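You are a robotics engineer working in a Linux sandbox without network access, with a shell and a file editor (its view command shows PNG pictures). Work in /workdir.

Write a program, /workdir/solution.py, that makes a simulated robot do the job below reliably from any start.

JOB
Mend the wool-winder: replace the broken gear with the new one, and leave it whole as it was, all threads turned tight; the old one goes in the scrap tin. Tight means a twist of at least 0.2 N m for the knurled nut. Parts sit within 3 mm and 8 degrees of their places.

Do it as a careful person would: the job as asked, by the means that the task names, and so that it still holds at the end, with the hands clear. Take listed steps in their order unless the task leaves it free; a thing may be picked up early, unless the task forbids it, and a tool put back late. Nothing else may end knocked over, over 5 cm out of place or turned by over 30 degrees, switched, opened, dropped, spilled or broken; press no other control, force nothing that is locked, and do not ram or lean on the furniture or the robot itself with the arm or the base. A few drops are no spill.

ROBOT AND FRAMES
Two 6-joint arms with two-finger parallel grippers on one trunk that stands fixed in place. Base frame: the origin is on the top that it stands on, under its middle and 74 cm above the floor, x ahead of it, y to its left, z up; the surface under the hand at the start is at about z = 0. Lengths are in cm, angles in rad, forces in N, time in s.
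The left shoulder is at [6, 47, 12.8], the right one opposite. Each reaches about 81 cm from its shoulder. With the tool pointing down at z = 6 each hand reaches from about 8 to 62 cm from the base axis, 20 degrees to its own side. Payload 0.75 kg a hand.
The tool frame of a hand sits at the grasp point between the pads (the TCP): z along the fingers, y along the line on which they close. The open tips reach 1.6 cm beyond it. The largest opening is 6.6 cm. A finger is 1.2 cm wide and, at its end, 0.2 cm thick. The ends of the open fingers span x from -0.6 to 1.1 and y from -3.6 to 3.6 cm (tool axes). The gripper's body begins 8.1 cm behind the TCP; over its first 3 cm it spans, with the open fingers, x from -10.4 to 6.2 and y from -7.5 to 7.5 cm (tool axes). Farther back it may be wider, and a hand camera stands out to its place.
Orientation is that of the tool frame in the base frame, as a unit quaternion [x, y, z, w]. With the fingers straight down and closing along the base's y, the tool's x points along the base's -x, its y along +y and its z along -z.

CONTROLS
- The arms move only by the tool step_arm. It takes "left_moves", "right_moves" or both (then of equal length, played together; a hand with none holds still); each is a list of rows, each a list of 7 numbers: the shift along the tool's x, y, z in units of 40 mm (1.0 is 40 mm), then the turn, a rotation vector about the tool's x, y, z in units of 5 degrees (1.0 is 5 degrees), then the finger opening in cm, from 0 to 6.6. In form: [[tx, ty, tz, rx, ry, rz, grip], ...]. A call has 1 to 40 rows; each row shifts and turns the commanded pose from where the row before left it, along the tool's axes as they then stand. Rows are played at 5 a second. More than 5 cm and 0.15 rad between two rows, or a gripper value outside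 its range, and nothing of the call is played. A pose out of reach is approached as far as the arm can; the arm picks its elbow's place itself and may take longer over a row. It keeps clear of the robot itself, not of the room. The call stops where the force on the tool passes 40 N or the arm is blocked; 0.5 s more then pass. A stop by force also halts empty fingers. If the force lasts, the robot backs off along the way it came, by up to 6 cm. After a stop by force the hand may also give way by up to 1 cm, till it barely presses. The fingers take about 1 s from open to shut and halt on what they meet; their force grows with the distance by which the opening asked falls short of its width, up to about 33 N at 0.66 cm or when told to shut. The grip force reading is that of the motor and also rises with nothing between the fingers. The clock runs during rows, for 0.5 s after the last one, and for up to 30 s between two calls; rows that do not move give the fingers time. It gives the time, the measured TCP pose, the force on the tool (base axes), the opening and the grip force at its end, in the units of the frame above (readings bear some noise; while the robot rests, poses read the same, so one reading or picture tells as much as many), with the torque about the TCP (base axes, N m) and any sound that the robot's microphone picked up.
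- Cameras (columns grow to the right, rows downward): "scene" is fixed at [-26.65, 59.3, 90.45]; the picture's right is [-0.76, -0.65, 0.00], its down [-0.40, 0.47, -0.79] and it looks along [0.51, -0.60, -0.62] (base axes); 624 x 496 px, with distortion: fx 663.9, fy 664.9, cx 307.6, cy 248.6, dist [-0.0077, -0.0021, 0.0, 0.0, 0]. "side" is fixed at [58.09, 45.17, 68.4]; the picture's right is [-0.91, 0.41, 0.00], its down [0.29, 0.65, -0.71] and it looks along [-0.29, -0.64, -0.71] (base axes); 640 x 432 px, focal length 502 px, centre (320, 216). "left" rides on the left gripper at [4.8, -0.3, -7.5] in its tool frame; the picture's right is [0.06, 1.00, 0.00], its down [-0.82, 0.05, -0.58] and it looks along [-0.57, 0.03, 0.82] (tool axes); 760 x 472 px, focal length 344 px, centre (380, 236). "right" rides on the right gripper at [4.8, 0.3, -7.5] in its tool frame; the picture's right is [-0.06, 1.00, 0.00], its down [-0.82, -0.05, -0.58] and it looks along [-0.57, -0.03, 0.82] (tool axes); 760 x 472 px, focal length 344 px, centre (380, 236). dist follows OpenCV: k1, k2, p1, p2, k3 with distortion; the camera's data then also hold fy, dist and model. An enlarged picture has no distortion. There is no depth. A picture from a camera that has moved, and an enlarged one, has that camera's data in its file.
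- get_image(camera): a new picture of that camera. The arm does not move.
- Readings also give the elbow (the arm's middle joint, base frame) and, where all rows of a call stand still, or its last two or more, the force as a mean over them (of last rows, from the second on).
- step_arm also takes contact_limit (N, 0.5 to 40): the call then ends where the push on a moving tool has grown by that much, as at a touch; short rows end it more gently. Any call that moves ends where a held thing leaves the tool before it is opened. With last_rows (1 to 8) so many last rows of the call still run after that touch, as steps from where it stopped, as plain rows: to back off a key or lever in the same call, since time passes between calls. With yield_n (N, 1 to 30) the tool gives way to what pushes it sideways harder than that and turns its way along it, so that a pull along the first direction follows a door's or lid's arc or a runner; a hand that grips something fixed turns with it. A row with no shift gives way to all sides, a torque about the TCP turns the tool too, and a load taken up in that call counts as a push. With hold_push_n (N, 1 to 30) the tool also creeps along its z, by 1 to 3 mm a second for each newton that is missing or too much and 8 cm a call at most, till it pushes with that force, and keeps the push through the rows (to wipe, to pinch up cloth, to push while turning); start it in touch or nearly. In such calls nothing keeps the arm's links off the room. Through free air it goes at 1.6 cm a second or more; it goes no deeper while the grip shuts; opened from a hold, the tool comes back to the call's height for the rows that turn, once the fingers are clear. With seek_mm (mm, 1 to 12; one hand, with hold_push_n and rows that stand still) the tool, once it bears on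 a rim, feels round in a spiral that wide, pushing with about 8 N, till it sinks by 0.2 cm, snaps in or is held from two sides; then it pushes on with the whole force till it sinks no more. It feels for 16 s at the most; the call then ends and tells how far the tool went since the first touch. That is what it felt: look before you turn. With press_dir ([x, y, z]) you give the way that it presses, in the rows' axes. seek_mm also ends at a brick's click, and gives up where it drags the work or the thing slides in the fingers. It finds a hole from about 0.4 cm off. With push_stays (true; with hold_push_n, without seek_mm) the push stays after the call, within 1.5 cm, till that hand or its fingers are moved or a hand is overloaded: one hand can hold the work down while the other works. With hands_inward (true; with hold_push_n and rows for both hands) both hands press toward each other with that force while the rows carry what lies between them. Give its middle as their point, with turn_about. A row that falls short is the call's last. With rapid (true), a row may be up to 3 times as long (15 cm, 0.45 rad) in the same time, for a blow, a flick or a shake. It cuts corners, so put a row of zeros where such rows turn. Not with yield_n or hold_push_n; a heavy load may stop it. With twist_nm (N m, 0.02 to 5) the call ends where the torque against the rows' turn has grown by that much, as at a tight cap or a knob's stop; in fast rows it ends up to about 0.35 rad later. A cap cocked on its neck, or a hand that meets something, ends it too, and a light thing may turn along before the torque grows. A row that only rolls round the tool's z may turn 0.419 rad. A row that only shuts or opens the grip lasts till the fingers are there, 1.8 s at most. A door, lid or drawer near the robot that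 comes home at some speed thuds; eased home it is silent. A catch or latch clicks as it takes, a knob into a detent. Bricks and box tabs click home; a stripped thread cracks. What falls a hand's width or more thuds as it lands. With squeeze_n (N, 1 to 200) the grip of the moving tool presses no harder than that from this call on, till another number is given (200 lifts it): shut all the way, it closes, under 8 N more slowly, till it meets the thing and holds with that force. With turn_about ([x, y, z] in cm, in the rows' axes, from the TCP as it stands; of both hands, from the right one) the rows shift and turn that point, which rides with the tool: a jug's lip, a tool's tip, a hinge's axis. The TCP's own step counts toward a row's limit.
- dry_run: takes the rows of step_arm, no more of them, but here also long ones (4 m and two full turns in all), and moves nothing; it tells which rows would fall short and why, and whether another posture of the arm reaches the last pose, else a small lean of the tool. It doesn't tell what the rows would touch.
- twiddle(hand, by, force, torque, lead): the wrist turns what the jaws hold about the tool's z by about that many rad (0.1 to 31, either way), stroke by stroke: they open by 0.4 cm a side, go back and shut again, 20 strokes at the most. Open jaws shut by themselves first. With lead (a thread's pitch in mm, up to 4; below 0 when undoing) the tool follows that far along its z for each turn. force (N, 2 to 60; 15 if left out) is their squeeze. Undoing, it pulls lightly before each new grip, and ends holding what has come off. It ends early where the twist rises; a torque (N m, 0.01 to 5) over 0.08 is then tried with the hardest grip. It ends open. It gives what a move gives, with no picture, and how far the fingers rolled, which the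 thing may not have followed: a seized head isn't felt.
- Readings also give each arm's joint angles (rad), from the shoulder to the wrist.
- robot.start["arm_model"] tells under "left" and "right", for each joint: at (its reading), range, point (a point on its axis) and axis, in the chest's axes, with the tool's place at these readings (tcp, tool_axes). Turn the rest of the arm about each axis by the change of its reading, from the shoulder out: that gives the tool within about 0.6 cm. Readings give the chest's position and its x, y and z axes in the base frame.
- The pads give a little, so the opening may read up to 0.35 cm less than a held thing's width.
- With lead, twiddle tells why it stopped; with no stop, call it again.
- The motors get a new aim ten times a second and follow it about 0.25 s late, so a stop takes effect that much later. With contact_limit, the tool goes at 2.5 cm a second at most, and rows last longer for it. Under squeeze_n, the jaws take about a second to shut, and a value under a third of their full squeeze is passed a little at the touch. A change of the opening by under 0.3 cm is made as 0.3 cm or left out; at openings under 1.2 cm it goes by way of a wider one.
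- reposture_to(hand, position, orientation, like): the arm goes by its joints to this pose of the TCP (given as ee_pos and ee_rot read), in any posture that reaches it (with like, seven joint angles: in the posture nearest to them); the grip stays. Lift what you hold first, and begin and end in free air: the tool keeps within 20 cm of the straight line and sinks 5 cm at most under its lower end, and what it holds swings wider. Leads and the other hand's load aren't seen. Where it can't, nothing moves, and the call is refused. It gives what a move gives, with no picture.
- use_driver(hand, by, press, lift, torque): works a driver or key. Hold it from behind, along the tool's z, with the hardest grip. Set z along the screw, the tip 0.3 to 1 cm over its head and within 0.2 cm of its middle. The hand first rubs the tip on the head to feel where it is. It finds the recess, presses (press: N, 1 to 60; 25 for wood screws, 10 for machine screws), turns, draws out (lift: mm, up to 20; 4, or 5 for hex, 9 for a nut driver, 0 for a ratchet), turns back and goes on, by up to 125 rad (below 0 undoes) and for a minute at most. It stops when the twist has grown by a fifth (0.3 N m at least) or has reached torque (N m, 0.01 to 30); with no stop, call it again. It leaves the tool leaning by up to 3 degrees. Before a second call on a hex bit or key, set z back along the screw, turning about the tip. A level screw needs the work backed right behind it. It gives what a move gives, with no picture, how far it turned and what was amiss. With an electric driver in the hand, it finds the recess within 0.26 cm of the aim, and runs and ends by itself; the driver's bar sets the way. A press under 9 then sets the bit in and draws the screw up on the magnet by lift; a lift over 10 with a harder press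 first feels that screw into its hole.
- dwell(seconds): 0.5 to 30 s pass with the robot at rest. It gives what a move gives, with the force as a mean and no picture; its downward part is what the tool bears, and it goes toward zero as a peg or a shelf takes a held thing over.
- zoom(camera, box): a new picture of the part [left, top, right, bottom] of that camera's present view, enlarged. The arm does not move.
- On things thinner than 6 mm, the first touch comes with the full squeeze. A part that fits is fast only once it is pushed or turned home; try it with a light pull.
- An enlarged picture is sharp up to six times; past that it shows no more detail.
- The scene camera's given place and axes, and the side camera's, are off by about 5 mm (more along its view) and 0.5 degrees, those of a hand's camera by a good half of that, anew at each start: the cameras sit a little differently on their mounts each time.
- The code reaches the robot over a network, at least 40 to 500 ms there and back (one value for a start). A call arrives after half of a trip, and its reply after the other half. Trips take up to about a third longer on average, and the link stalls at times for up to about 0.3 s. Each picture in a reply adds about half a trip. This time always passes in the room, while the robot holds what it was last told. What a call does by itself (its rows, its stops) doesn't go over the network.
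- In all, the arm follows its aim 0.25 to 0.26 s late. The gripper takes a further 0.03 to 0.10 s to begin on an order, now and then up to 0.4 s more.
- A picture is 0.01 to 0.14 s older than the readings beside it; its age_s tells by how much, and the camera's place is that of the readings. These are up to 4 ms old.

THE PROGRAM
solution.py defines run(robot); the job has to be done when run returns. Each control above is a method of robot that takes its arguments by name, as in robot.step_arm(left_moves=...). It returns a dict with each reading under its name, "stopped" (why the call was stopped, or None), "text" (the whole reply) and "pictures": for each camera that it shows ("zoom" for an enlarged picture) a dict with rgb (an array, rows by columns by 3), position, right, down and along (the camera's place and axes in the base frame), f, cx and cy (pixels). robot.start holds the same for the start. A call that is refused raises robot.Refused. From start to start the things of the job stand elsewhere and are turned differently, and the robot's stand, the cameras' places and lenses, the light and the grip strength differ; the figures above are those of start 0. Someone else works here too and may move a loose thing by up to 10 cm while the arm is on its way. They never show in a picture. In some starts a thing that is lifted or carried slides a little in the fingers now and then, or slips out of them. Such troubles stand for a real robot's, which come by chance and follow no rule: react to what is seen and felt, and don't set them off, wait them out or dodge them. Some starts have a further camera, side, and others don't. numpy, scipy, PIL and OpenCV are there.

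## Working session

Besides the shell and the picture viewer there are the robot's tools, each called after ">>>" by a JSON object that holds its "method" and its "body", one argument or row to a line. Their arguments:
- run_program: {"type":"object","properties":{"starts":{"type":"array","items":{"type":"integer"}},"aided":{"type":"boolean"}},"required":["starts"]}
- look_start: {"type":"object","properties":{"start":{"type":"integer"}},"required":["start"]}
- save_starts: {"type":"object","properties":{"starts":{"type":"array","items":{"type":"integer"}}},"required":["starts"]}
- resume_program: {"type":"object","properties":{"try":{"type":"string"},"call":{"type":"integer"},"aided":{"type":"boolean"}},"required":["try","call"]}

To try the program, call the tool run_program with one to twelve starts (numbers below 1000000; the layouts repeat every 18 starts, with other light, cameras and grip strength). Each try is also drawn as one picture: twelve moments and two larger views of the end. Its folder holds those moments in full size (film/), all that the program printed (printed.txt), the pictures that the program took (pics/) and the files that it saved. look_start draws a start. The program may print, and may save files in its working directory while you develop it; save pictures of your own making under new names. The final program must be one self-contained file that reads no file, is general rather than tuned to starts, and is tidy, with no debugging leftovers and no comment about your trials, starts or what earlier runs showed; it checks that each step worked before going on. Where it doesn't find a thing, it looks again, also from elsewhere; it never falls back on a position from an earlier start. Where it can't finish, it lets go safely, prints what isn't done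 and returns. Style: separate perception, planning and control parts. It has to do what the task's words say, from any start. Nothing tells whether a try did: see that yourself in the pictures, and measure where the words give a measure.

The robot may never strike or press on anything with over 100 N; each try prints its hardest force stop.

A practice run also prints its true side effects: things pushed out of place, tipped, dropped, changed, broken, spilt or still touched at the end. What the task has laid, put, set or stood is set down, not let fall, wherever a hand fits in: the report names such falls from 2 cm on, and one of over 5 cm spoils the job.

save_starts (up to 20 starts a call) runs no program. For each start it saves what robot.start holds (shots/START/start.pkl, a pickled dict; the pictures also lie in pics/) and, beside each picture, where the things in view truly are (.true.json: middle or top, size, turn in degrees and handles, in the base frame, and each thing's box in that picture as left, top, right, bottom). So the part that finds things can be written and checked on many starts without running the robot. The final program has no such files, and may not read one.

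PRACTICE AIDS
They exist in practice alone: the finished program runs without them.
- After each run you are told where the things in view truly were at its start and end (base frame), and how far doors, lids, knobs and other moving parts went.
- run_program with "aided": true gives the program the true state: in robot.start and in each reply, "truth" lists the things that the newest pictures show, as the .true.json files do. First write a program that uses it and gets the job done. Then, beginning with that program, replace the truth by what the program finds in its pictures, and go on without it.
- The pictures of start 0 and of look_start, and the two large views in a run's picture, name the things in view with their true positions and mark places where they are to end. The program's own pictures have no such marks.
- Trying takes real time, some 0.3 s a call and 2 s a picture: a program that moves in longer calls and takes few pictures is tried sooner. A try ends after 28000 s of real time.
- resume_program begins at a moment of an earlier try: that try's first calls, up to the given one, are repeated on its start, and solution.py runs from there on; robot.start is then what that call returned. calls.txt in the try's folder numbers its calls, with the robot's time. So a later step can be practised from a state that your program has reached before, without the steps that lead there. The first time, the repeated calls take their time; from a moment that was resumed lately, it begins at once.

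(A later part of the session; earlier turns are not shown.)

```bash
cd /workdir && cat src/g_chain.py; sed -n 1,300p src/h_plan.py
```

```text
# ======================================================================================
# Planning: what an arm can reach
# ======================================================================================

DOWN = np.diag([-1.0, 1.0, -1.0])
OPEN = 6.6
PINCH = np.array([0.3, 0.0, 0.9])        # the middle of the finger pads' ends, in the tool's frame
FINGER_END = np.array([0.39, 0.0, 1.6])


def tool_at(position, yaw=0.0, lean=(0.0, 0.0, 0.0)):
    """The tool pointing down and then turned by lean; at yaw 0 it closes along the base's y."""
    return Pose(position, rot(lean) @ rot_z(yaw) @ DOWN)


def yaw_and_lean(tool):
    axis = np.cross(-UP, tool.R[:, 2])
    lean = unit(axis) * np.arctan2(np.linalg.norm(axis), -tool.R[2, 2])
    return Pose(R=rot(-lean) @ tool.R @ DOWN).yaw, lean


def slant(tool):
    """How far the tool is from pointing down."""
    return np.arccos(np.clip(-tool.R[2, 2], -1, 1))


def difference(to, origin):
    return np.r_[to.p - origin.p, rotvec(to.R @ origin.R.T)]


def displaced(pose, twist):
    return Pose(pose.p + twist[:3], rot(twist[3:]) @ pose.R)


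def finger_blocks(gap):
    """Boxes around the two fingers, in the tool's frame."""
    blocks, g = [], gap / 2
    for x0, x1, y0, y1, z0, z1 in ((-0.6, 1.1, 0, 0.6, 0.6, 1.6), (-1.0, 1.4, 0, 1.2, -0.6, 0.6),
                                   (-1.3, 1.5, 0, 1.6, -1.5, -0.6), (-1.6, 1.7, 0, 2.0, -2.4, -1.5),
                                   (-2.4, 2.4, 0, 2.8, -4.8, -2.4), (-3.2, 3.1, -1, 3.4, -8.1, -4.8)):
        blocks += [Block(None, (x0, g + y0, z0), (x1, g + y1, z1)), Block(None, (x0, -g - y1, z0), (x1, -g - y0, z1))]
    return blocks


HAND_BLOCKS = [Block(None, (-3.5, -8.0, -12.0), (3.5, 8.0, -7.6)), Block(None, (-11.0, -2.8, -14.5), (-3.0, 2.8, -7.6)),
               Block(None, (3.0, -2.8, -12.5), (6.8, 2.8, -6.5)), Block(None, (-3.7, -4.5, -24.0), (3.7, 4.5, -12.0))]


@functools.lru_cache(maxsize=None)
def hand_shape(gap):
    return Body(finger_blocks(gap) + HAND_BLOCKS)


def hand_at(tool, gap):
    return hand_shape(round(gap, 1)).at(tool)


class Chain:
    """The kinematics of one arm: waist, shoulder, elbow, forearm roll, wrist bend and wrist roll."""

    def __init__(self, model, chest):
        self.roll_limit, self.bend_limit = model["range"][6][1], model["range"][5][1]
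        u, _, vt = np.linalg.svd(np.transpose(model["tool_axes"]))
        self.shoulder, elbow, wrist = chest(np.array(model["point"])[[1, 3, 5]])
        self.upper, self.fore = np.linalg.norm(elbow - self.shoulder), np.linalg.norm(wrist - elbow)
        self.wrist = (chest @ Pose(model["tcp"], u @ vt)).inv()(wrist)

    def bearing(self, point):
        return np.arctan2(*(point - self.shoulder)[1::-1])

    def forearm(self, wrist):
        """The direction from the elbow to the wrist."""
        span, bearing = np.linalg.norm(wrist - self.shoulder), self.bearing(wrist)
        sag = np.arccos(np.clip((span ** 2 + self.fore ** 2 - self.upper ** 2) / (2 * span * self.fore), -1, 1))
        slope = np.arcsin((wrist - self.shoulder)[2] / span) - sag
        return np.array([np.cos(slope) * np.cos(bearing), np.cos(slope) * np.sin(bearing), np.sin(slope)])

    def jacobian(self, tool):
        """How the tool shifts and turns with each joint."""
        wrist = tool(self.wrist)
        forearm, across = self.forearm(wrist), rot_z(self.bearing(wrist))[:, 1]
        axes = np.array([UP, across, across, forearm, unit(np.cross(forearm, tool.R[:, 2])), tool.R[:, 2]])
        points = np.array([self.shoulder, self.shoulder, wrist - self.fore * forearm, wrist, wrist, wrist])
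        return np.r_[np.cross(axes, tool.p - points).T, axes.T]

    def posture(self, tool):
        """The shoulder's distance from the wrist, the wrist's bend, and its roll (0 with the camera inward)."""
        wrist = tool(self.wrist)
        forearm = tool.R.T @ self.forearm(wrist)
        return np.linalg.norm(wrist - self.shoulder), np.arccos(forearm[2]), np.arctan2(-forearm[1], -forearm[0])

    def reaches(self, tool, spare=1.0):
        span, bend, roll = self.posture(tool)
        return (20 < span < self.upper + self.fore - spare and 0.4 < bend < self.bend_limit - 0.1
                and abs(roll) < self.roll_limit - 0.1 * spare)

    def between(self, start, end):
        """Poses along a straight line, with the hand turning the way that its wrist allows."""
        (yaw_a, lean_a), (yaw_b, lean_b) = yaw_and_lean(start), yaw_and_lean(end)
        swing = self.bearing(end(self.wrist)) - self.bearing(start(self.wrist))
        swing += self.posture(end)[2] - self.posture(start)[2]
        turn = swing + wrap(yaw_b - yaw_a - swing)
        count = int(max(abs(turn) / 0.3, np.linalg.norm(lean_b - lean_a) / 0.2, np.linalg.norm(end.p - start.p) / 3)) + 1
        return [tool_at(start.p + t * (end.p - start.p), yaw_a + t * turn, lean_a + t * (lean_b - lean_a))
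                for t in np.arange(1, count + 1) / count]


class Misreading:
    """How a hand's true pose differs from its reading: by an offset in each joint, and by a shift of the whole arm."""

    SPREAD = np.r_[np.radians([0.8, 0.7, 0.8, 1.5, 1.8, 3.5]), 0.6, 0.6, 0.2]
    NOISE = np.repeat([0.12, 0.005], 3)

    def __init__(self, chain):
        self.chain, self.samples, self.offsets, self.rest = chain, [], np.zeros(9), np.zeros(6)

    def basis(self, read):
        return np.c_[self.chain.jacobian(read), np.eye(6, 3)]

    def at(self, read):
        return self.basis(read) @ self.offsets + self.rest

    def learn(self, read, error, keep):
        """Take note of the error at a pose. Those that are kept also tell of the error at other poses."""
        if keep:
            self.samples = [sample for sample in self.samples if np.linalg.norm(sample[0].p - read.p) > 4
                            or sample[0].R[:, 2] @ read.R[:, 2] < 0.99] + [(read, error)]
            rows = [self.basis(pose) / self.NOISE[:, None] for pose, _ in self.samples] + [np.diag(1 / self.SPREAD)]
            wanted = [known / self.NOISE for _, known in self.samples] + [np.zeros(9)]
            self.offsets = np.linalg.lstsq(np.vstack(rows), np.concatenate(wanted), rcond=None)[0]
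        self.rest = error - self.basis(read) @ self.offsets


# ======================================================================================
# Planning: grasps, places to put things, and routes
# ======================================================================================

PITCHES = (0.0, 0.2, -0.2, 0.4, -0.4, 0.6, -0.6)
HOLD_SPOTS = [(-3.8, BRIDGE_TOP), (-2.4, BRIDGE_TOP), (0.5, BRIDGE_TOP), (NUT_X[1] + 0.7, 6.3), (10.6, BRIDGE_TOP)]
BACK_OFF = 7.0


class Grasp(Pose):
    """The tool's pose in a part's frame, and the part's width there.

    Only a regular grasp serves to fit a part; the hand comes to it from above. To an odd one it comes along its
    fingers, and the part may then lie aside from their middle.
    """

    def __init__(self, pose, width, regular=True, aside=0.0):
        super().__init__(pose.p, pose.R)
        self.width, self.regular, self.aside = width, regular, aside

    def opening(self, place=None):
        """How far the fingers open to take the part, or to leave it at a place."""
        return min(OPEN, self.width + {None: 1.8 if self.regular else 1.2, "tin": 0.5}.get(place, 1.3))

    def way_out(self, tool):
        return UP if self.regular else -tool.R[:, 2]

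    def depth(self, tool, part):
        """How far fingers that stand round the part must go back to be clear of it."""
        skin, way = part.skin() - tool(PINCH), self.way_out(tool)
        return np.max(skin[np.linalg.norm(np.cross(skin, way), axis=1) < 3.2] @ way, initial=0.0) + 1.3

    def hands(self, pose, gap):
        """The hand on its way to a part at a pose."""
        tool = pose @ self
        return [hand_at(tool.shifted(back * self.way_out(tool)), gap) for back in (0, 2, 5)[:3 - self.regular]]

    def clearance(self, pose, things, place=None):
        return room(self.hands(pose.shifted(0.5 * UP), self.opening(place)), things, 1.0)

    def fits(self, pose, things, place=None):
        return self.clearance(pose, things, place) > 0.35


def effort(arm, tool, rise):
    """How awkward a pose is for an arm that must also rise from it; infinite if it can't be done."""
    low, high = arm.as_read(tool), arm.as_read(tool.shifted(rise * UP))
    if not (arm.chain.reaches(low, 1.5) and arm.chain.reaches(high, 1.0)):
        return np.inf
    span, _, roll = arm.chain.posture(low)
    return 0.3 * abs(roll) + 0.15 * max(span - 54, 0) + 0.15 * max(30 - span, 0)


def askew(tool, bench):
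    """A cost for not closing across the winder, from where the hand's camera sees it best."""
    return 0.8 * abs(tool.R[:, 1] @ bench.base.pose.R[:, 0])


def cheapest(options, works):
    """Of (cost, option) pairs, the cheapest whose option works."""
    for cost, option in sorted(options, key=lambda pair: pair[0]):
        if cost < np.inf and works(option):
            return cost, option
    return np.inf, None


def grasp_on(part, turn, pitch):
    """The tool's pose in a part's frame."""
    tool = Pose(R=rot_z(turn) @ DOWN @ rot([0.0, pitch, 0.0]))
    height = part.tips + 0.7 * np.cos(pitch) + 0.6 * abs(np.sin(pitch))
    return Grasp(tool.shifted(height * UP - tool([part.pad, 0.0, PINCH[2]])), part.width)


def rise_from(part):
    """How far a part must rise to be free of where it is."""
    return {"seat": part.clear, "holder": 2.0, "tin": 2.6}.get(part.place, 1.0) + 0.6


def grasp_options(bench, arm, part):
    """The ways in which an arm might take a part, with their costs, the cheapest first."""
    options = []
    for pitch, turn in itertools.product(PITCHES, part.grips):
        if abs(pitch) <= part.most_pitch:
            grasp = grasp_on(part, turn, pitch)
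            tool = part.pose @ grasp
            cost = 3 * abs(pitch) + 6 * pitch ** 2 + askew(tool, bench) * (part.place == "seat")
            options.append((cost + effort(arm, tool, max(rise_from(part), grasp.depth(tool, part))), pitch, grasp))
    return sorted((option for option in options if option[0] < np.inf), key=lambda option: option[0])


def can_take(bench, arm, part, things):
    return any(grasp.fits(part.pose, things + [part])
               for _, pitch, grasp in grasp_options(bench, arm, part) if abs(pitch) < 0.3)


class Target:
    """Where a part is to go, as an offset from a thing. entry and clear are as for a part's seat."""

    def __init__(self, place, anchor, offset, entry=0.0, clear=0.0):
        self.place, self.anchor, self.offset, self.entry, self.clear = place, anchor, offset, entry, clear

    @property
    def pose(self):
        return self.anchor.pose @ self.offset


def place_of(bench, part, place):
    """The target for a part on its seat, in the holder or in the tin."""
    if place == "seat":
        return Target(place, bench.base, part.seat.shifted(part.rest * UP), part.entry - part.rest,
                      part.clear - part.rest)
    if place == "holder":
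        return Target(place, bench.holder, flat(0, 0, HOLDER_SEAT), 2.0, 2.0)
    return Target(place, bench.tin, flat(0, 0, TIN_FLOOR), 0.0, 2.6)


def plan_target(bench, arm, part, grasp, place):
    """The best turn at which to put a part on its seat, in the holder or in the tin."""
    options, things = [], bench.obstacles(part)
    for turn in circle(part.sides):
        target = place_of(bench, part, place)
        target.offset = target.offset @ flat(0, 0, 0, turn)
        tool = target.pose @ grasp
        options.append((effort(arm, tool, target.clear + 0.6) + askew(tool, bench) * (place == "seat"), target))
    return cheapest(options, lambda target: grasp.fits(target.pose, things, place))


def bare_places(bench, users, part, stance, things):
    """Poses on the board that leave room round a part and suit the arms that will use them, the cheapest first."""
    taken = cKDTree(bench.board.pose.inv()(np.vstack([thing.skin() for thing in things]))[:, :2])
    grid = np.stack(np.meshgrid(np.arange(-32, 33, 2.0), np.arange(-23, 4, 1.5), [BOARD_Z]), -1).reshape(-1, 3)
    spots = bench.board.pose(grid)
    cost = 0.04 * np.linalg.norm(spots - part.pose.p, axis=1)
    if len(users) == 1:
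        cost += 0.1 * np.maximum(10 - np.abs(spots[:, 1]), 0)
    for user in users:
        cost += 0.3 * np.maximum(np.linalg.norm((spots - user.chain.shoulder)[:, :2], axis=1) - 52, 0)
    grid, cost = (a[(cost < 8) & (spots[:, 0] > 19)] for a in (grid, cost))
    footprint, places = np.unique(stance(part.points).round(1) * (1, 1, 0), axis=0), []
    for turn in circle(24) if part.sides == 1 or stance.lean > 1 else [0.0]:
        points = (grid[:, None] + footprint @ rot_z(turn).T)[..., :2]
        free = np.minimum(taken.query(points, distance_upper_bound=4.5)[0],
                          1.5 + np.min((35, 25) - np.abs(points), -1)).min(1)
        total = cost + 0.6 * np.maximum(4.5 - free, 0) + 4 * np.maximum(2.2 - free, 0)
        places += [(total[k], flat(*grid[k], turn)) for k in np.flatnonzero(free > 1.2)]
    return sorted(places, key=lambda place: place[0])


def free_of(bench, part):
    """What a part has to be kept clear of when it is parked."""
    return bench.obstacles(part) + [body for owner, body in bench.reserved.items() if owner is not part]


def plan_parking(bench, arm, part, grasp, other=None, stance=Pose()):
    """A bare place on the board for a part; with other, one from which this other arm can take it on."""
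    things, rise = free_of(bench, part), grasp.depth(stance @ grasp, part.at(stance)) + 0.9
    best, best_cost = None, np.inf
    for cost, place in bare_places(bench, [arm, other] if other else [arm], part, stance, things):
        if cost + 0.3 >= best_cost:
            break
        targets = [Target("board", bench.board, place @ flat(0, 0, 0, turn) @ stance, 0.0, 1.0)
                   for turn in circle(min(part.sides, 8))]
        options = [(cost + effort(arm, target.pose @ grasp, rise), target) for target in targets]
        cost, target = cheapest([option for option in options if option[0] < best_cost],
                                lambda target: grasp.fits(target.pose, things))
        if target and (not other or can_take(bench, other, part.at(target.pose), things)):
            best, best_cost = target, cost
    return best_cost, best


def reserve_room(bench, arms):
    """Keep room on the board for the long bridge, and for the broken gear if it may have to change arms."""
    gear, bridge = bench.parts["broken gear"], bench.parts["bridge"]
    relay = nearer(arms, bench.base.pose(gear.seat.p)) is not nearer(arms, bench.tin.pose.p)
    for part in [gear] * relay + [bridge]:
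        plans = [plan_parking(bench, arm, part, grasp_on(part, 0.0, 0.0), other if part is gear else None)
                 for arm, other in (arms, arms[::-1]) if part is gear or can_take(bench, arm, part, [])]
        _, target = min(plans, key=lambda plan: plan[0], default=(0, None))
        if target:
            bench.reserved[part] = part.at(target.pose)


def backed_off(tool, distance):
    return tool.shifted(-distance * tool.R[:, 2])


def hold_options(bench, arm, part):
    """Poses in which shut fingers can keep the winder down while a part is pulled off, the cheapest first."""
    winder, crank, pull_x = bench.base.pose, bench.parts["crank"], part.seat.p[0]
    way = np.sign(winder.R[:, 0] @ (part.pose.p - arm.chain.shoulder))
    options = []
    for x, z in HOLD_SPOTS + [(LARGE_X, HUB_TOP + 2.0)] * (crank.place == "seat"):
        press = max((25 * (14 + end * pull_x) - 15 * 14) / (14 + end * x) for end in (-1, 1))
        if way * (pull_x - x) < 3 or press > 32:
            continue
        for heading, tilt, turn in itertools.product(np.arange(-3, 4) * 0.4, (0.45, 0.65, 0.85, 1.0), circle(8)):
            yaw = winder.yaw + heading + np.pi * (way < 0)
            tool = tool_at([0, 0, 0], yaw + turn, tilt * np.cross(-UP, rot_z(yaw)[:, 0]))
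            tool = tool.shifted(winder([x, 0, z]) - tool(FINGER_END))
            if arm.chain.reaches(arm.as_read(backed_off(tool, BACK_OFF))):
                cost = 3.5 * tilt ** 2 + 0.5 * abs(heading) + 0.1 * max(press - 15, 0)
                options.append((cost + effort(arm, tool, 1), tool))
    return sorted((option for option in options if option[0] < np.inf), key=lambda option: option[0])


def plan_hold(bench, holds, part, puller):
    """The cheapest of the holds that keeps clear of the things and of the pulling hand."""
    if not holds:
        return np.inf, None
    things, pulling = bench.obstacles(), [hand_at(puller.shifted(rise * UP), part.width) for rise in (0, 2.5)]
    corners = hand_at(Pose(), 0).points[::5]
    near = pulling[0].distance(np.vstack([tool(corners) for _, tool in holds])).reshape(len(holds), -1).min(1)

    def fits(tool):
        hands = [hand_at(backed_off(tool, back), 0) for back in (0, BACK_OFF / 2, BACK_OFF)]
        return (room([hand_at(tool.shifted(1.3 * UP), 0)], things, 1.0) > 0.7 and room(hands[:2], pulling, 1.0) > 0.7
                and room(hands[2:], things + pulling, 2.5) > 2.0)

    return cheapest([hold for hold, distance in zip(holds, near) if distance > 0.9], fits)


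class Move:
    """One arm's taking of a part to a target; hold is the other hand's pose if the part has to be pulled off."""

    def __init__(self, arm, grasp, target, hold=None):
        self.arm, self.grasp, self.target, self.hold = arm, grasp, target, hold


def plan_grasps(bench, arm, other, part):
    """For each pitch of the tool the best grasp, with its cost and with the other hand's hold if it needs one."""
    options, things, tight, best = grasp_options(bench, arm, part), bench.obstacles(), part.fast, {}
    holds = hold_options(bench, other, part) if tight and options else []
    for cost, pitch, grasp in options:
        rivals = [found[0] for key, found in best.items() if tight or key == pitch]
        tool, least = part.pose @ grasp, holds[0][0] if holds else 0.0
        if cost + least < min(rivals, default=np.inf) and grasp.fits(part.pose, things):
            extra, hold = plan_hold(bench, holds, part, tool) if tight else (0.0, None)
            if cost + extra < min(rivals, default=np.inf):
                best[pitch] = cost + extra, grasp, hold
    return list(best.values())


def plan_onward(bench, arm, other, part, grasp, place, relay):
    """Where an arm can put a part: at a place, or, as a relay, on the board for the other arm to take it there."""
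    if relay:
        if part.rights is None or nearer([arm, other], place_of(bench, part, place).pose.p) is arm:
            return np.inf, None
        return plan_parking(bench, arm, part, grasp, other)
    return plan_parking(bench, arm, part, grasp) if place == "board" else plan_target(bench, arm, part, grasp, place)


def plan_move(bench, arms, part, place):
    """The easiest way to take a part to a place, or else to where the other arm can take it on."""
    options = [(*option, arm, other) for arm, other in (arms, arms[::-1])
               for option in plan_grasps(bench, arm, other, part)]
    for relay in (False,) if place == "board" else (False, True):
        best, best_cost = None, np.inf
        for cost, grasp, hold, arm, other in sorted(options, key=lambda option: option[0]):
            if cost + 0.5 < best_cost:
                extra, target = plan_onward(bench, arm, other, part, grasp, place, relay)
                if cost + extra < best_cost:
                    best, best_cost = Move(arm, grasp, target, hold), cost + extra
        if best:
            return best
    return None


# ---- parts that have fallen ----

MOST_SLANT = 1.05


def odd_grasps(part):
    """The grasps on a part's handles in which the tool comes from above, with their costs."""
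    for rank, (x, z, width, sides) in enumerate(part.handles):
        for turn, pitch in itertools.product(circle(sides), wrap(circle(36))):
            grip = Pose(R=rot_z(turn) @ DOWN @ rot([0.0, pitch, 0.0]))
            tool = part.pose @ grip
            if slant(tool) > 0.9 or abs(tool.R[2, 1]) > 0.6:
                continue
            cost = 0.3 * rank + 8 * max(width + 1.2 - OPEN, 0) + 3 * slant(tool) ** 2 + 12 * tool.R[2, 1] ** 2
            cost += sum(2.0 * (angle_between(tool.R, failed) < 0.4) for failed in part.tried)
            for short, aside in itertools.product((0.0, 0.2, 0.4), (0.0, 0.45, -0.45)):
                pose = grip.shifted((x, 0, z) - grip(PINCH + (0, aside, short)))
                yield cost + 2 * short + 2 * abs(aside), Grasp(pose, width, False, aside)


def tipped(part, grasp, tilt):
    """The pose of a part on level ground, tipped about the line of the fingers so that the tool stands steeper."""
    return lying(part, rot(tilt * np.copysign(1.0, grasp.R[2, 0]) * -grasp.R[:, 1]))


def stances(part, grasp):
    """The poses in which a part, held so, can be let go to settle upright, with their costs."""
    poses = [tipped(part, grasp, tilt) for tilt in np.arange(0.0, min(part.rights, slant(grasp)) + 0.01, 0.1)]
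    return [(2 * slant(pose @ grasp) ** 2 + 2 * pose.lean + 4 * pose.lean ** 2, pose) for pose in poses
            if slant(pose @ grasp) < MOST_SLANT]


def plan_righting(bench, arm, part, grasp):
```

```bash
cd /workdir && sed -n 301,500p src/h_plan.py; cat src/i_arm.py
```

```text
    """Where a part in an odd grasp can be left upright: on the board, or in its holder if it cannot stand."""
    if part.rights is None:
        camera_sees = slant(grasp) < 0.5 or slant(grasp) < MOST_SLANT and grasp.R[2, 0] > 0
        return plan_target(bench, arm, part, grasp, "holder")[1] if camera_sees else None
    _, stance = cheapest(stances(part, grasp), lambda pose: grasp.fits(pose, []))
    return stance and plan_parking(bench, arm, part, grasp, stance=stance)[1]


def plan_laying(bench, arms, arm, part, grasp):
    """Where a part in an odd grasp can be laid on its side, its top towards an arm that can then right it."""
    stance = tipped(part, grasp, part.pose.lean if 1.4 < part.pose.lean < 2.3 else np.pi / 2)
    if slant(stance @ grasp) > MOST_SLANT or not grasp.fits(stance, []):
        return None
    things, targets = free_of(bench, part), []
    for _, place in bare_places(bench, [arm], part, stance, things):
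        target = Target("astray", bench.board, place @ stance, 0.0, 1.0)
        towards = [unit(user.chain.shoulder - target.pose.p)[:2] @ unit(target.pose.R[:2, 2]) for user in arms]
        if (max(towards) > 0.75 and all(np.linalg.norm(target.pose.p - known.pose.p) > 5 for known in targets)
                and effort(arm, target.pose @ grasp, 4) < 2 and grasp.fits(target.pose, things)):
            present, part.pose = part.pose, target.pose
            onward, part.pose = plan_rescue(bench, arms, part, may_lay=False), present
            if onward:
                return target
            targets.append(target)
            if len(targets) > 7:
                break
    return targets[0] if targets else None


def plan_rescue(bench, arms, part, may_lay=True):
    """How to take a part that lies astray and right it, or else lay it where that can be done.

    If there is no other way, the fingers may brush what lies beside the part.
    """
    things, spare = bench.obstacles(part), part.rights or 0.0

    @functools.lru_cache(maxsize=None)
    def clearance(grasp):
        closes = apart(grasp.hands(part.pose, grasp.width + 0.5 + 2 * abs(grasp.aside)), [part], 1.0) > 0
        return grasp.clearance(part.pose, things) if closes else -np.inf

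    options = []
    for cost, grasp in odd_grasps(part):
        tool = part.pose @ grasp
        if grasp.fits(part.pose, [bench.board]):
            poses = ((tool, 1.6), (backed_off(tool, grasp.depth(tool, part)), 0.0))
            options += [(cost + max(effort(arm, *pose) for pose in poses), arm, grasp) for arm in arms]
    for margin, laying in itertools.product((0.35, 0.0, -0.35), (False, True)) if may_lay else [(0.35, False)]:
        easy, most = (np.pi / 2, np.pi) if laying else (spare / 2, spare + MOST_SLANT)
        ranked = sorted(options, key=lambda option: option[0] + 2 * max(slant(option[2]) - easy, 0) ** 2)
        fitting = ((arm, grasp) for cost, arm, grasp in ranked
                   if cost < np.inf and slant(grasp) < most and clearance(grasp) > margin)
        for arm, grasp in itertools.islice(fitting, 120):
            target = plan_laying(bench, arms, arm, part, grasp) if laying else plan_righting(bench, arm, part, grasp)
            if target:
                return Move(arm, grasp, target)
    return None


def plan_for_held(bench, arm, other, part, grasp, place):
    """Where to put a part that is in the hand: at a place, or else wherever it can be taken anew."""
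    if not grasp.regular:
        return plan_righting(bench, arm, part, grasp) or plan_laying(bench, [arm, other], arm, part, grasp)
    safe = "board" if part.rights is not None else "holder"
    plans = [(place, False), (place, True)] * (place != "board") + [(safe, False)]
    return next(filter(None, (plan_onward(bench, arm, other, part, grasp, *plan)[1] for plan in plans)), None)


# ---- routes ----


def within_reach(arm, tool):
    """The pose, leaning away from the shoulder as far as it must for the arm to get there."""
    axis = np.cross(-UP, rot_z(arm.chain.bearing(tool.p))[:, 0])
    for lean in np.arange(0, 1.0, 0.05):
        leaning = tool.turned(lean * axis, tool.p)
        if arm.chain.posture(arm.as_read(leaning))[0] < arm.chain.upper + arm.chain.fore - 0.8:
            break
    return leaning


def plan_route(arm, goal, things, margin=1.8):
    """The lowest way to a pose, or to just above it, on which the hand and its load keep clear of all things."""
    shapes = [hand_at(Pose(), max(arm.gap, arm.grip))] + ([arm.load.at(arm.hold)] if arm.load else [])
    poses, heights = [arm.pose] + arm.chain.between(arm.pose, goal), []
    for pose in poses:
        for _ in range(25):
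            lack = margin - room(moved(shapes, within_reach(arm, pose)), things, margin)
            if lack <= 0:
                break
            pose = pose.shifted(max(lack, 0.4) * UP)
        heights.append(pose.p[2])
    heights = np.array(heights)
    lifted = np.where(heights > [pose.p[2] for pose in poses], heights, 0)
    cruise = np.maximum(heights, np.maximum(np.r_[0, lifted[:-1]], np.r_[lifted[1:], 0]))
    cruise = np.minimum(np.maximum.accumulate(cruise), np.maximum.accumulate(cruise[::-1])[::-1])
    route = [Pose([*pose.p[:2], z], pose.R) for pose, z in zip(poses + [goal], [*cruise, heights[-1]])]
    return [within_reach(arm, pose) for pose in route]


def viewpoint(arm, point, height):
    """A pose from which a hand's camera has a good view of a point."""
    yaw = arm.chain.bearing(point)
    return within_reach(arm, tool_at([*(point - 0.25 * height * rot_z(yaw)[:, 0] + 2 * rot_z(yaw)[:, 0])[:2], height], yaw))


def search_area(bench):
    """Points over the board and the table round it, where a loose thing may have got to."""
    grid = np.meshgrid(np.arange(-48, 49, 3.0), np.arange(-35, 6, 3.0), [BOARD_Z + 1])
    points = bench.board.pose(np.stack(grid, -1).reshape(-1, 3))
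    return points[(points[:, 0] > 14) & (points[:, 0] < 55)]


def next_spot(unseen, start):
    """The middle of the patch of unseen points that is nearest to start."""
    if not len(unseen):
        return None
    patch = unseen[np.linalg.norm(unseen - unseen[np.linalg.norm(unseen - start, axis=1).argmin()], axis=1) < 9]
    return patch[np.linalg.norm(patch - patch.mean(0), axis=1).argmin()]


def nearer(arms, point):
    return min(arms, key=lambda arm: np.linalg.norm(point - arm.chain.shoulder))


def resting_pose(arm):
    way = np.sign(arm.chain.shoulder[1])
    position = np.array([30.0, 40.0 * way, 23.0])
    return tool_at(position, arm.chain.bearing(position) - 0.6 * way)


# ======================================================================================
# Control: one arm
# ======================================================================================

JOINT_SCATTER = np.array([1.3, 2.2, 2.0, 2.5, 2.0, 2.5]) / 1000
JOINT_LAG = np.array([[-4, -27, -10, -4, -4, -4], [4, 9, 10, 4, 4, 4]]) / 1000   # when turning back, and on
LAG_SPREAD = np.array([14, 40, 30, 14, 14, 14]) / 1000
JOINT_STIFFNESS = np.array([170, 265, 230, 60, 60, 16])     # N m / rad
SAG = 0.5
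EXACT, FINE, ROUGH = (0.04, 0.1, 0.01), (0.06, 0.15, 0.01), (0.15, 0.3, 0.02)   # sideways, in height, in angle


def joints_to_move(jacobian, miss, within):
    """The joint turns that best remove a miss. Each joint that breaks free lands a little off, so few are used."""
    scale = 1 / np.array([within[0], within[0], within[1], within[2], within[2], within[2]])
    weighted, wanted = jacobian * scale[:, None], miss * scale
    best, best_cost = np.zeros(6), np.inf
    for pattern in range(1, 64):
        used = np.array([pattern >> j & 1 for j in range(6)], bool)
        turns = np.zeros(6)
        turns[used] = np.linalg.lstsq(weighted[:, used], wanted, rcond=None)[0]
        cost = np.sum((weighted @ turns - wanted) ** 2) + np.sum((weighted * JOINT_SCATTER)[:, used] ** 2)
        if cost < best_cost:
            best, best_cost = turns, cost
    return best


def is_within(miss, within, factor=1.0):
    return np.all(np.array([np.hypot(*miss[:2]), abs(miss[2]), np.linalg.norm(miss[3:])]) < np.multiply(within, factor))


class Link:
    """The robot and its latest readings."""

    def __init__(self, robot):
        self.robot, self.readings, self.sounds, self.arms = robot, dict(robot.start), [], []

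    def call(self, name, **arguments):
        try:
            reply = getattr(self.robot, name)(**arguments)
        except self.robot.Refused as refusal:
            raise Trouble(f"refused: {refusal}")
        self.readings.update(reply)
        self.sounds += str(reply.get("heard", "")).replace(",", " ").split()
        return reply


class Arm:
    """Moves one hand to true poses, allowing for joint friction and for the error of its readings."""

    def __init__(self, link, side):
        self.link, self.side = link, side
        link.arms.append(self)
        start = link.robot.start
        self.chain = Chain(start["arm_model"][side], Pose(start["chest position"], np.transpose(start["chest axes"])))
        self.command, self.grip, self.lag = self.read(), OPEN, JOINT_LAG.copy()
        self.nominal_mount = self.read().inv() @ View(start["pictures"][side]).camera
        self.mount = self.nominal_mount
        self.misreading, self.fixed_at = Misreading(self.chain), None
        self.push, self.strain = 0.0, np.zeros(6)         # the force that it is told to push with, and the joints' share
        self.grasp = None                                 # the grasp that it last reached for
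        self.load = self.hold = self.first_hold = None    # the part in the hand, and its pose in the tool's frame

    def reading(self, name):
        return self.link.readings[f"{self.side}_{name}"]

    @property
    def gap(self):
        return self.reading("finger_gap")

    @property
    def force(self):
        return np.array(self.reading("contact_force"))

    @property
    def twist(self):
        """The torque with which the hand turns something clockwise."""
        return -self.read().R[:, 2] @ self.reading("ft_torque")

    def holds(self):
        return self.grip < self.gap and abs(self.gap - self.grasp.width) < 0.3 + 0.12 * self.grasp.width

    def read(self):
        return Pose(self.reading("ee_pos"), Rotation.from_quat(self.reading("ee_rot")).as_matrix())

    @property
    def pose(self):
        return self.as_true(self.read())

    def as_true(self, read):
        return displaced(read, self.misreading.at(read))

    def as_read(self, pose):
        return displaced(pose, -self.misreading.at(pose))

    def jacobian(self):
        return self.chain.jacobian(self.read())

    @property
    def focus(self):
        """The point in the tool's frame that has to be placed well."""
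        return self.hold.p if self.load else PINCH

    def miss(self, goal):
        pose = self.pose
        return np.r_[goal(self.focus) - pose(self.focus), rotvec(goal.R @ pose.R.T)]

    def look(self):
        view = View(self.link.call("get_image", camera=self.side)["pictures"][self.side])
        view.read = view.camera @ self.nominal_mount.inv()
        view.tool = self.as_true(view.read)
        view.camera = view.tool @ self.mount
        hide_fingers(view, view.tool, self.gap)
        return view

    def calibrate_mount(self):
        view = View(self.link.call("get_image", camera=self.side)["pictures"][self.side])
        self.mount, share = find_mount(view, self.nominal_mount, self.gap)
        return share > 0.6

    def doubt(self):
        """How far the hand may be from where it is thought to be."""
        if self.fixed_at is None:
            return 2.0
        change = difference(self.read(), self.fixed_at)
        return min(0.15 + 0.02 * np.linalg.norm(change[:3]) + 0.1 * np.linalg.norm(change[3:]), 0.6)

    def correct(self, view, motion, sure):
        """Take note that a picture was taken from a pose that differs by motion from the one believed."""
        view.camera, view.tool = motion @ view.camera, motion @ view.tool
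        self.misreading.learn(view.read, difference(view.tool, view.read), sure)
        self.fixed_at = view.read
        if self.load:
            self.load.pose = view.screens[-1].pose = view.tool @ self.hold

    def play(self, rows, end, **options):
        """Play rows that bring the commanded pose to end. Tells whether they were stopped by the twist."""
        for first in range(0, len(rows), 40):
            reply = self.link.call("step_arm", **{self.side + "_moves": rows[first:first + 40]}, **options)
            if reply["stopped"] or "out of reach" in reply["text"]:
                for arm in self.link.arms if reply["stopped"] else [self]:
                    arm.command, arm.push, arm.strain = arm.read(), 0.0, np.zeros(6)
                if reply["stopped"] and "twist_nm" in options:
                    return True
                raise Trouble(reply["stopped"] or "a pose is out of reach")
        self.command = end
        return False

    def row(self, shift=(0, 0, 0), turn=(0, 0, 0)):
        return [*(float(s) / 4 for s in shift), *(float(t) / 5 for t in np.degrees(turn)), float(self.grip)]

    def send(self, commands, step):
        rows, at = [], self.command
        for command in commands:
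            turn = rotvec(at.R.T @ command.R)
            count = int(np.ceil(max(np.linalg.norm(command.p - at.p) / step, np.linalg.norm(turn) / 0.145) - 1e-6))
            rows += [self.row((at.R @ rot(turn * k / count)).T @ (command.p - at.p) / count, turn / count)
                     for k in range(count)]
            at = command
        self.play(rows or [self.row()], at)

    def travel(self, route):
        self.push, self.strain = 0.0, np.zeros(6)
        self.send([self.as_read(pose).shifted(SAG * UP) for pose in route], step=3.2)

    def nudge(self, goal, within=FINE, step=0.8, free=True, push=(0.0, 0.0, 0.0)):
        """A short straight move, with each joint commanded past its goal by what its friction holds back.

        For a push, the joints are also strained so that no sideways force comes with it.
        """
        start, jacobian = self.read(), self.jacobian()
        at_focus = jacobian + np.r_[np.cross(jacobian[3:].T, start.R @ self.focus).T, np.zeros((3, 6))]
        needed = joints_to_move(at_focus, self.miss(goal), within)
        ahead, middle = np.linalg.solve(jacobian, difference(self.command, start)) - self.strain, self.lag.mean(0)
        still = middle + 0.6 * (np.clip(ahead, *self.lag) - middle)
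        lead = np.where(needed == 0, still, np.where(needed > 0, self.lag[1], self.lag[0]))
        self.push, self.strain = np.linalg.norm(push), push @ at_focus[:3] / 100 / JOINT_STIFFNESS
        commands = [displaced(start, jacobian @ (needed + lead + self.strain))]
        if free and np.linalg.norm((jacobian @ needed)[:3]) > 0.6:
            commands.insert(0, displaced(start, jacobian @ (middle + 0.8 * (lead - middle))))
        self.send(commands, step)
        if free:
            ahead = np.linalg.solve(self.jacobian(), difference(self.command, self.read()))
            for j in np.flatnonzero(needed):
                way = int(needed[j] > 0)
                change = np.clip(ahead[j] - self.lag[way, j], -0.02, 0.02)
                self.lag[way, j] += 0.4 * change
                self.lag[:, j] += 0.15 * change
            self.lag = np.clip(self.lag, JOINT_LAG - LAG_SPREAD, JOINT_LAG + LAG_SPREAD)

    def settle(self, goal, within=FINE, tries=6):
        """Nudge through free air until the hand is close to a pose."""
        for attempt in range(tries):
            if is_within(self.miss(goal), within, 1 + 0.08 * attempt):
                return
            self.nudge(goal, within)

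    def relax(self):
        """Stop pushing on whatever the hand touches."""
        self.push, self.strain = 0.0, np.zeros(6)
        self.send([displaced(self.read(), self.jacobian() @ self.lag.mean(0))], step=1.0)

    def back_off(self):
        """Leave what the fingers touch or stand round, going back along them."""
        self.relax()
        lifted = self.pose.shifted(0.7 * UP)
        self.travel([lifted, within_reach(self, backed_off(lifted, BACK_OFF - 1))])

    def slide(self, distance, stride, force=4, line=None, resume=False, sound=None, along=UP):
        """Go straight up or along a way, or against it for a negative distance. Tells whether the hand got there, or
        the sound was heard.

        While it is free it keeps to line. Where it is held back it gives way sideways and pushes, up to force.
        """
        way, push, R = np.copysign(1.0, distance) * along, self.push * resume, (line or self.pose).R
        end = way @ self.pose(self.focus) + abs(distance)
        self.link.sounds.clear()
        for _ in range(40):
            at = self.pose(self.focus)
            if end - way @ at < 0.1:
                return True
            lead, start = min(end - way @ at, 0.2 if push else stride), line(self.focus) if line and not push else at
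            aim = start + (way @ (at - start) + lead) * way
            try:
                self.nudge(Pose(aim - R @ self.focus, R), (0.06, 0.08, 0.012), free=False, push=push * way)
            except Trouble:
                if sound not in self.link.sounds:
                    raise
            gain, felt = way @ (self.pose(self.focus) - at), np.linalg.norm(self.force)
            if sound in self.link.sounds:
                return True
            if gain > max(0.35 * lead, 0.15):
                push = max(push - 10 * max(gain - 0.2, 0), 0.0)
            elif felt > 35 or push >= force + 6 * (-way @ self.force < force + 3):
                break
            else:
                push += 4 if 0 < push < force - 4 and felt < 22 else 2
        return False

    def wiggle(self, radius, twist):
        """Circle the command sideways, and rock it about the vertical, keeping up the push."""
        middle, about = self.command, self.command(self.focus)
        ring = [middle.turned(twist * np.sin(angle) * UP, about).shifted(radius * rot_z(angle)[:, 0])
                for angle in circle(8)]
        self.send(ring + [middle], step=1.0)

    @property
    def roll(self):
        return self.chain.posture(self.command)[2]

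    def roll_to(self, roll, per_row=0.41, **options):
        """Turn the last joint alone. Tells whether the twist stopped it."""
        turn = self.roll - roll
        count = max(1, int(np.ceil(abs(turn) / per_row)))
        return self.play([self.row(turn=(0, 0, turn / count))] * count, self.command @ flat(0, 0, 0, turn), **options)

    def set_grip(self, gap, **options):
        self.grip = gap
        self.play([self.row()], self.command, **options)
```

```bash
cd /workdir && cat src/j_skills.py src/z_job.py
```

```text
# ======================================================================================
# Control: the skills of the two arms
# ======================================================================================

STROKE, NUT_GAP = 2.8, 3.6      # a stroke on a nut runs between these rolls of the wrist; the opening between strokes
TIGHT = 0.27                    # N m, with a margin for the noise of the reading
FEEL = [(0.0, 0.0)] * 2 + [radius * rot_z(angle)[:2, 0] for radius, first in ((0.12, 0.0), (0.22, 0.6))
                           for angle in first + circle(5) * 2]


class Hands:
    """Takes, carries, fits and turns the parts."""

    def __init__(self, robot):
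        self.link, self.bench = Link(robot), Bench()
        self.arms = [Arm(self.link, "left"), Arm(self.link, "right")]
        self.eyes = Eyes(self.link, self.arms, self.bench)
        self.at_work = list(self.arms)

    def other(self, arm):
        return self.arms[arm is self.arms[0]]

    def fly(self, arm, goal, alone=True):
        """Go through free air to a pose, or to just above it. The other arm makes way first."""
        other = self.other(arm)
        if alone:
            self.rest(other)
        if arm not in self.at_work:
            self.at_work.append(arm)
        arm.travel(plan_route(arm, goal, self.bench.obstacles() + [hand_at(other.pose, other.gap)]))

    def rest(self, arm):
        if arm in self.at_work:
            self.fly(arm, resting_pose(arm), alone=False)
            self.at_work.remove(arm)

    def line_up(self, arm, thing, goal, within=FINE):
        """Look at a thing and correct until the hand is at goal(), a pose that depends on what is seen."""
        for attempt in range(6):
            self.eyes.watch(arm, thing)
            miss = arm.miss(goal())
            if is_within(miss, within, 1.6 + 0.3 * attempt):
                return
            arm.settle(goal(), within if np.linalg.norm(miss[:3]) < 1.5 else ROUGH)
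        raise Trouble("the hand does not come to rest where it should")

    def look_down_on(self, spot, height, sought):
        arm = nearer(self.arms, spot)
        arm.grip = arm.grip if arm.load else OPEN
        self.fly(arm, viewpoint(arm, spot, spot[2] + height))
        view = self.eyes.look(arm)
        self.eyes.review_around(arm, view, spot, sought)
        return view

    def hunt(self, thing):
        """Look for a thing where it was last, and then further and further from there. A find is checked from near by."""
        bench, last, unseen = self.bench, thing.pose, search_area(self.bench)
        spot = start = np.array([*last(thing.middle)[:2], unseen[0, 2]])
        if isinstance(thing, Part):
            thing.place = None
        while len(unseen):
            view = self.look_down_on(spot, 14, thing)
            if self.eyes.find(view, thing, spot, 14):
                middle = thing.pose(thing.middle)
                if self.eyes.find(self.look_down_on(middle, 9, thing), thing, middle, 3):
                    if isinstance(thing, Part):
                        thing.place = bench.whereabouts(thing)
                    return
            thing.pose, distance = last, np.linalg.norm(unseen - spot, axis=1)
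            unseen = unseen[(distance > 4) & ~((distance < 13) & self.eyes.shows(view, unseen, thing))]
            spot = next_spot(unseen, start)
        raise Trouble("a thing is nowhere to be seen")

    # ---- taking ----

    def reach_for(self, arm, part, grasp, gap):
        """Bring the open fingers round a part."""
        def ready():
            tool = part.pose @ grasp
            return tool.shifted(grasp.depth(tool, part) * grasp.way_out(tool))

        arm.grasp, arm.grip = grasp, gap
        self.fly(arm, ready())
        self.line_up(arm, part, ready)
        goal = part.pose @ grasp
        out = grasp.way_out(goal)
        arm.slide(out @ arm.miss(goal)[:3], stride=0.9, line=goal, along=out)
        if out @ arm.miss(goal)[:3] < -0.35:
            raise Trouble(f"the fingers do not get round the {part.name}")
        self.eyes.watch(arm, part)
        arm.settle(part.pose @ grasp, (0.09, 0.2, 0.02), tries=4)

    def grip(self, arm, part):
        arm.set_grip(0.0, squeeze_n=part.squeeze)
        if not arm.holds():
            raise Trouble(f"the fingers have missed the {part.name}")

    def withdraw(self, arm, part):
        """Take the open fingers away from a part."""
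        tool = arm.pose
        arm.slide(arm.grasp.depth(tool, part) + 0.1, stride=2.0, force=8, line=tool, along=arm.grasp.way_out(tool))

    def take(self, part, move):
        arm, screwed = move.arm, part.fit == "thread" and part.place == "seat"
        part.tried.append(part.pose.R @ move.grasp.R)
        if screwed:
            self.loosen(arm, part)
        self.reach_for(arm, part, move.grasp, move.grasp.opening())
        hold, top = arm.pose.inv() @ part.pose, arm.pose.p[2] + rise_from(part)
        hold.p[1] -= hold(move.grasp([0.0, move.grasp.aside, 0.0]))[1]
        self.grip(arm, part)
        if move.hold:
            self.pull_off(arm, part, move.hold)
        elif screwed:
            self.lift_nut(arm, part)
        for way in (UP, move.grasp.way_out(arm.pose), UP):
            if arm.slide(max(top - arm.pose.p[2], 0.0), stride=0.7, force=8, along=way):
                break
            arm.wiggle(0.4, 0.03)
        else:
            raise Trouble(f"the {part.name} does not come free")
        if not arm.holds():
            raise Trouble(f"the {part.name} has stayed behind")
        arm.load, arm.hold, arm.first_hold, part.place = part, hold, hold, "hand"
        self.bench.reserved.pop(part, None)
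        self.eyes.look(arm)
        part.tried.clear()
        if move.hold:
            self.rest(self.other(arm))

    def press_with_tips(self, arm, pose, force):
        """Come to a pose on the winder along the shut fingers, and press down there."""
        arm.grip = 0.0
        self.fly(arm, backed_off(pose, BACK_OFF).shifted(0.8 * UP), alone=False)
        self.line_up(arm, self.bench.base, lambda: backed_off(pose, BACK_OFF / 2).shifted(0.8 * UP), ROUGH)
        self.line_up(arm, self.bench.base, lambda: pose.shifted(0.5 * UP), ROUGH)
        arm.slide(-2.5, stride=0.4, force=force, line=pose)

    def pull_off(self, arm, part, hold):
        """Pull a gripped part off its shaft while the other hand keeps the winder down."""
        helper = self.other(arm)
        self.press_with_tips(helper, hold, 20)
        popped = arm.slide(1.6, stride=0.2, force=30, sound="pop")
        part.fast = not popped or (arm.force[2] < -14 and "pop" not in self.link.sounds)
        if part.fast:
            arm.relax()
        helper.back_off()
        if part.fast:
            raise Trouble(f"the {part.name} does not come off")

    # ---- putting ----

    def put(self, arm, target):
        part = arm.load

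        def tool(height, aside=(0.0, 0.0)):
            pose = target.pose.shifted([*aside, height])
            if part.teeth and target.place == "seat":
                now = np.clip(wrap((arm.pose @ arm.hold).yaw - pose.yaw), -0.1, 0.1)
                pose = pose @ flat(0, 0, 0, now + wrap(self.bench.mesh() - now, part.teeth.pitch))
            return pose @ arm.hold.inv()

        if target.place == "tin":
            self.fly(arm, tool(9.0))
            self.eyes.watch(arm, target.anchor)
        self.fly(arm, tool(target.clear + 0.6))
        if target.entry:
            if target.clear > target.entry:
                self.line_up(arm, target.anchor, lambda: tool(target.clear + 0.5), ROUGH)
            self.insert(arm, target, tool)
        else:
            self.eyes.look(arm)
            arm.settle(tool(target.clear + 0.3), ROUGH, tries=3)
            arm.slide(tool(-1.2).p[2] - arm.pose.p[2], stride=0.4, line=tool(0.0))
            if self.height(arm, target) > 1.0:
                raise Trouble(f"something is in the way of the {part.name}")
        self.release(arm, target.place)

    def height(self, arm, target):
        return (arm.pose @ arm.hold).p[2] - target.pose.p[2]

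    def insert(self, arm, target, tool):
        """Lower a part onto its pin or into its hole; where it catches, lift it and try a little to the side."""
        over = target.entry + 0.25
        for aside in FEEL:
            self.line_up(arm, target.anchor, lambda: tool(over, aside), EXACT)
            arm.slide(target.entry - 0.5 - self.height(arm, target), stride=0.4)
            self.eyes.watch(arm, target.anchor)
            if self.height(arm, target) < target.entry - 0.22 and self.bring_home(arm, target):
                return
            if not arm.slide(over + 0.2 - self.height(arm, target), stride=0.5, force=8):
                break
        raise Trouble(f"the {arm.load.name} does not go in")

    def bring_home(self, arm, target):
        """Push a part that has entered all the way down, shaking it where it sticks."""
        part = arm.load
        for shake in (0.0, 0.3, 0.5, 0.7):
            if shake:
                arm.wiggle(shake, 0.1 if part.teeth else 0.02)
            arm.slide(-self.height(arm, target) - 0.8, stride=0.4, force=4 + 6 * shake, resume=shake > 0)
            self.eyes.watch(arm, target.anchor)
            if part.fit == "push" and self.height(arm, target) < 0.45:
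                part.fast = arm.slide(-1.5, stride=0.2, force=32, resume=True, sound="snap")
                if part.fast:
                    return True
            elif self.height(arm, target) < 0.2:
                return True
        return False

    def release(self, arm, place):
        part = arm.load
        arm.relax()
        part.pose, part.place, arm.load = arm.pose @ arm.hold, place, None
        arm.set_grip(arm.grasp.opening(place))
        self.withdraw(arm, part)
        if arm.grasp.regular:
            self.eyes.watch(arm, part)
        else:
            self.hunt(part)

    # ---- nuts ----

    def reach_for_stroke(self, arm, nut, roll):
        yaw = arm.chain.bearing(nut.pose.p) + roll
        self.reach_for(arm, nut, grasp_on(nut, yaw - nut.pose.yaw, 0.0), NUT_GAP)

    def swing_back(self, arm, nut, roll):
        """Let go, turn back, and bring the wrist's axis onto that of the nut, so that a stroke drags nothing."""
        arm.set_grip(NUT_GAP)
        arm.roll_to(roll)
        self.eyes.watch(arm, nut)
        arm.settle(nut.pose @ grasp_on(nut, yaw_and_lean(arm.pose)[0] - nut.pose.yaw, 0.0), (0.08, 0.15, 0.015), tries=4)

    def loosen(self, arm, nut):
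        """Undo a nut until it no longer rises."""
        self.reach_for_stroke(arm, nut, -STROKE)
        for _ in range(9):
            last = self.bench.height(nut) > NUT_FREE - 0.1
            self.grip(arm, nut)
            arm.roll_to(STROKE)
            if last:
                break
            self.swing_back(arm, nut, -STROKE)
        arm.set_grip(NUT_GAP)
        self.withdraw(arm, nut)

    def lift_nut(self, arm, nut):
        """Lift a gripped nut a little, and see that the winder does not come with it."""
        start, seated = arm.pose, nut.pose
        arm.slide(0.5, stride=0.25)
        nut.pose = seated.shifted(arm.pose.p - start.p)
        self.eyes.watch(arm, self.bench.base)
        if arm.pose.p[2] < start.p[2] + 0.22:
            nut.pose = seated
            raise Trouble(f"the {nut.name} is still on its thread")

    def tighten(self, nut):
        """Run a nut down, slowly towards the end, and then turn it tight."""
        arm = nearer(self.arms, nut.pose.p)
        self.reach_for_stroke(arm, nut, STROKE)
        for _ in range(12):
            self.grip(arm, nut)
            per_row = 0.41 if self.bench.height(nut) > 0.3 else 0.16
            if arm.roll_to(0.35 - STROKE, per_row, twist_nm=0.1) and self.turn_tight(arm):
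                break
            self.swing_back(arm, nut, STROKE)
        else:
            raise Trouble(f"the {nut.name} does not get tight")
        arm.set_grip(NUT_GAP)
        self.withdraw(arm, nut)
        self.eyes.watch(arm, nut)
        if self.bench.height(nut) > 0.3:
            raise Trouble(f"the {nut.name} has jammed above the bridge")

    def turn_tight(self, arm):
        """Turn on in small steps. Tells whether the twist has risen to what is asked for."""
        twists = [0.0]
        while len(twists) < 7 and np.mean(twists[-2:]) < TIGHT + 0.06:
            arm.roll_to(arm.roll - 0.05)
            twists.append(arm.twist)
        arm.relax()
        return np.mean(sorted(twists)[-2:]) > TIGHT


# ======================================================================================
# The job
# ======================================================================================

STEPS = [("cone", "board"), ("guide", "holder"), ("turntable", "board"), ("crank", "board"), ("crank's nut", "board"),
         ("guide's nut", "board"), ("bridge", "board"), ("broken gear", "tin"), ("new gear", "seat"), ("bridge", "seat"),
         ("crank's nut", "seat"), ("guide's nut", "seat"), ("crank's nut", "tight"), ("guide's nut", "tight"),
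         ("guide", "seat"), ("crank", "seat"), ("turntable", "seat"), ("cone", "seat")]
WORDS = {"board": "take the {} off", "holder": "take the {} out", "tin": "put the {} in the scrap tin",
         "seat": "fit the {}", "tight": "tighten the {}"}


class Job:
    """Runs the steps in their order, and puts right what goes wrong on the way."""

    def __init__(self, robot):
        self.hands = Hands(robot)
        self.bench, self.arms, self.eyes = self.hands.bench, self.hands.arms, self.hands.eyes
        self.steps = list(STEPS)

    def insist(self, action, *arguments):
        lost = None
        for attempt in range(12):
            try:
                if attempt:
                    self.recover(set_down=attempt % 3 == 0)
                if lost:
                    self.hands.hunt(lost)
                    lost = None
                return action(*arguments)
            except Trouble as trouble:
                print(f"Trouble: {trouble}.")
                lost = trouble.thing if isinstance(trouble, Lost) else lost
        raise Trouble("too many attempts have failed")

    def recover(self, set_down):
        """Bring the hands clear of what they touch. A part that is still held is kept, or set down to be taken anew."""
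        for arm in sorted(self.hands.at_work, key=lambda arm: arm.gap):
            part = arm.load
            if part:
                part.pose = arm.pose @ arm.hold
            if part and not arm.holds():
                part.place = arm.load = None
            if arm.load and self.bench.socket(part, -0.25):
                arm.slide(-3.0, stride=0.4)
                self.hands.release(arm, self.bench.socket(part, 0.0))
            elif arm.load and room([part], self.bench.obstacles(), 1.5) < 1.5:
                arm.relax()
                arm.slide(2.0, stride=0.7, force=8)
            elif not arm.load and room([hand_at(arm.pose, arm.gap)], self.bench.obstacles(), 1.5) < 1.5:
                if arm.grip < arm.gap - 0.5:
                    arm.relax()
                    arm.set_grip(min(OPEN, arm.gap + 1.0))
                arm.back_off()
        for arm in self.arms:
            if arm.load and set_down:
                self.put_held(arm, "board")

    def get_ready(self):
        for arm in self.arms:
            seen = arm.calibrate_mount()
            arm.travel(arm.chain.between(arm.pose, resting_pose(arm)))
            if not (seen or arm.calibrate_mount()):
                raise Trouble("a hand's camera does not show its fingers")
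        self.hands.at_work.clear()
        self.eyes.survey()
        for arm in self.arms:
            self.hands.fly(arm, viewpoint(arm, self.bench.base.pose([-5.0, 0.0, 0.0]), 18))
            self.eyes.watch(arm, self.bench.base)
        self.hands.hunt(self.bench.parts["new gear"])
        reserve_room(self.bench, self.arms)

    def put_held(self, arm, place):
        grasp = Grasp(arm.hold.inv(), arm.grasp.width, arm.grasp.regular)
        target = plan_for_held(self.bench, arm, self.hands.other(arm), arm.load, grasp, place)
        if not target:
            raise Trouble(f"there is no room for the {arm.load.name}")
        self.hands.put(arm, target)

    def plan(self, part, place):
        """The next move that brings a part nearer to a place."""
        self.bench.let_rest(part)
        loose, move = part.place in ("board", "astray"), None
        if not loose or part.place == "board" and len(part.tried) < 3:
            move = plan_move(self.bench, self.arms, part, place)
        if loose and not move:
            move = plan_rescue(self.bench, self.arms, part)
        if not move:
            self.bench.reserved.clear()
            raise Lost(part) if loose else Trouble(f"no arm can take the {part.name}")
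        return move

    def bring(self, part, place):
        for _ in range(8):
            if part.place == place and (place != "seat" or self.bench.is_home(part)):
                return
            if part.place is None:
                self.hands.hunt(part)
            elif part.place == "hand":
                self.put_held(self.arms[self.arms[1].load is part], place)
            else:
                move = self.plan(part, place)
                self.hands.take(part, move)
                self.hands.put(move.arm, move.target)
        raise Trouble(f"the {part.name} does not stay where it is put")

    def do_next_step(self):
        name, goal = self.steps[0]
        if goal == "tight":
            self.insist(self.hands.tighten, self.bench.parts[name])
        else:
            self.insist(self.bring, self.bench.parts[name], goal)
        self.steps.pop(0)

    def finish(self):
        """Let go of anything that is still held, and take the hands away."""
        if self.steps:
            self.recover(set_down=True)
        for arm in self.arms:
            arm.grip = arm.grip if arm.load else OPEN
            self.hands.rest(arm)


def run(robot):
    job = Job(robot)
    try:
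        job.insist(job.get_ready)
        while job.steps:
            job.do_next_step()
    except Trouble as trouble:
        print(f"Giving up: {trouble}. Not done: " + "; ".join(WORDS[goal].format(name) for name, goal in job.steps))
    try:
        job.finish()
    except Trouble as trouble:
        print(f"The hands could not be cleared: {trouble}.")
    if not job.steps:
        print("The winder is mended.")
```

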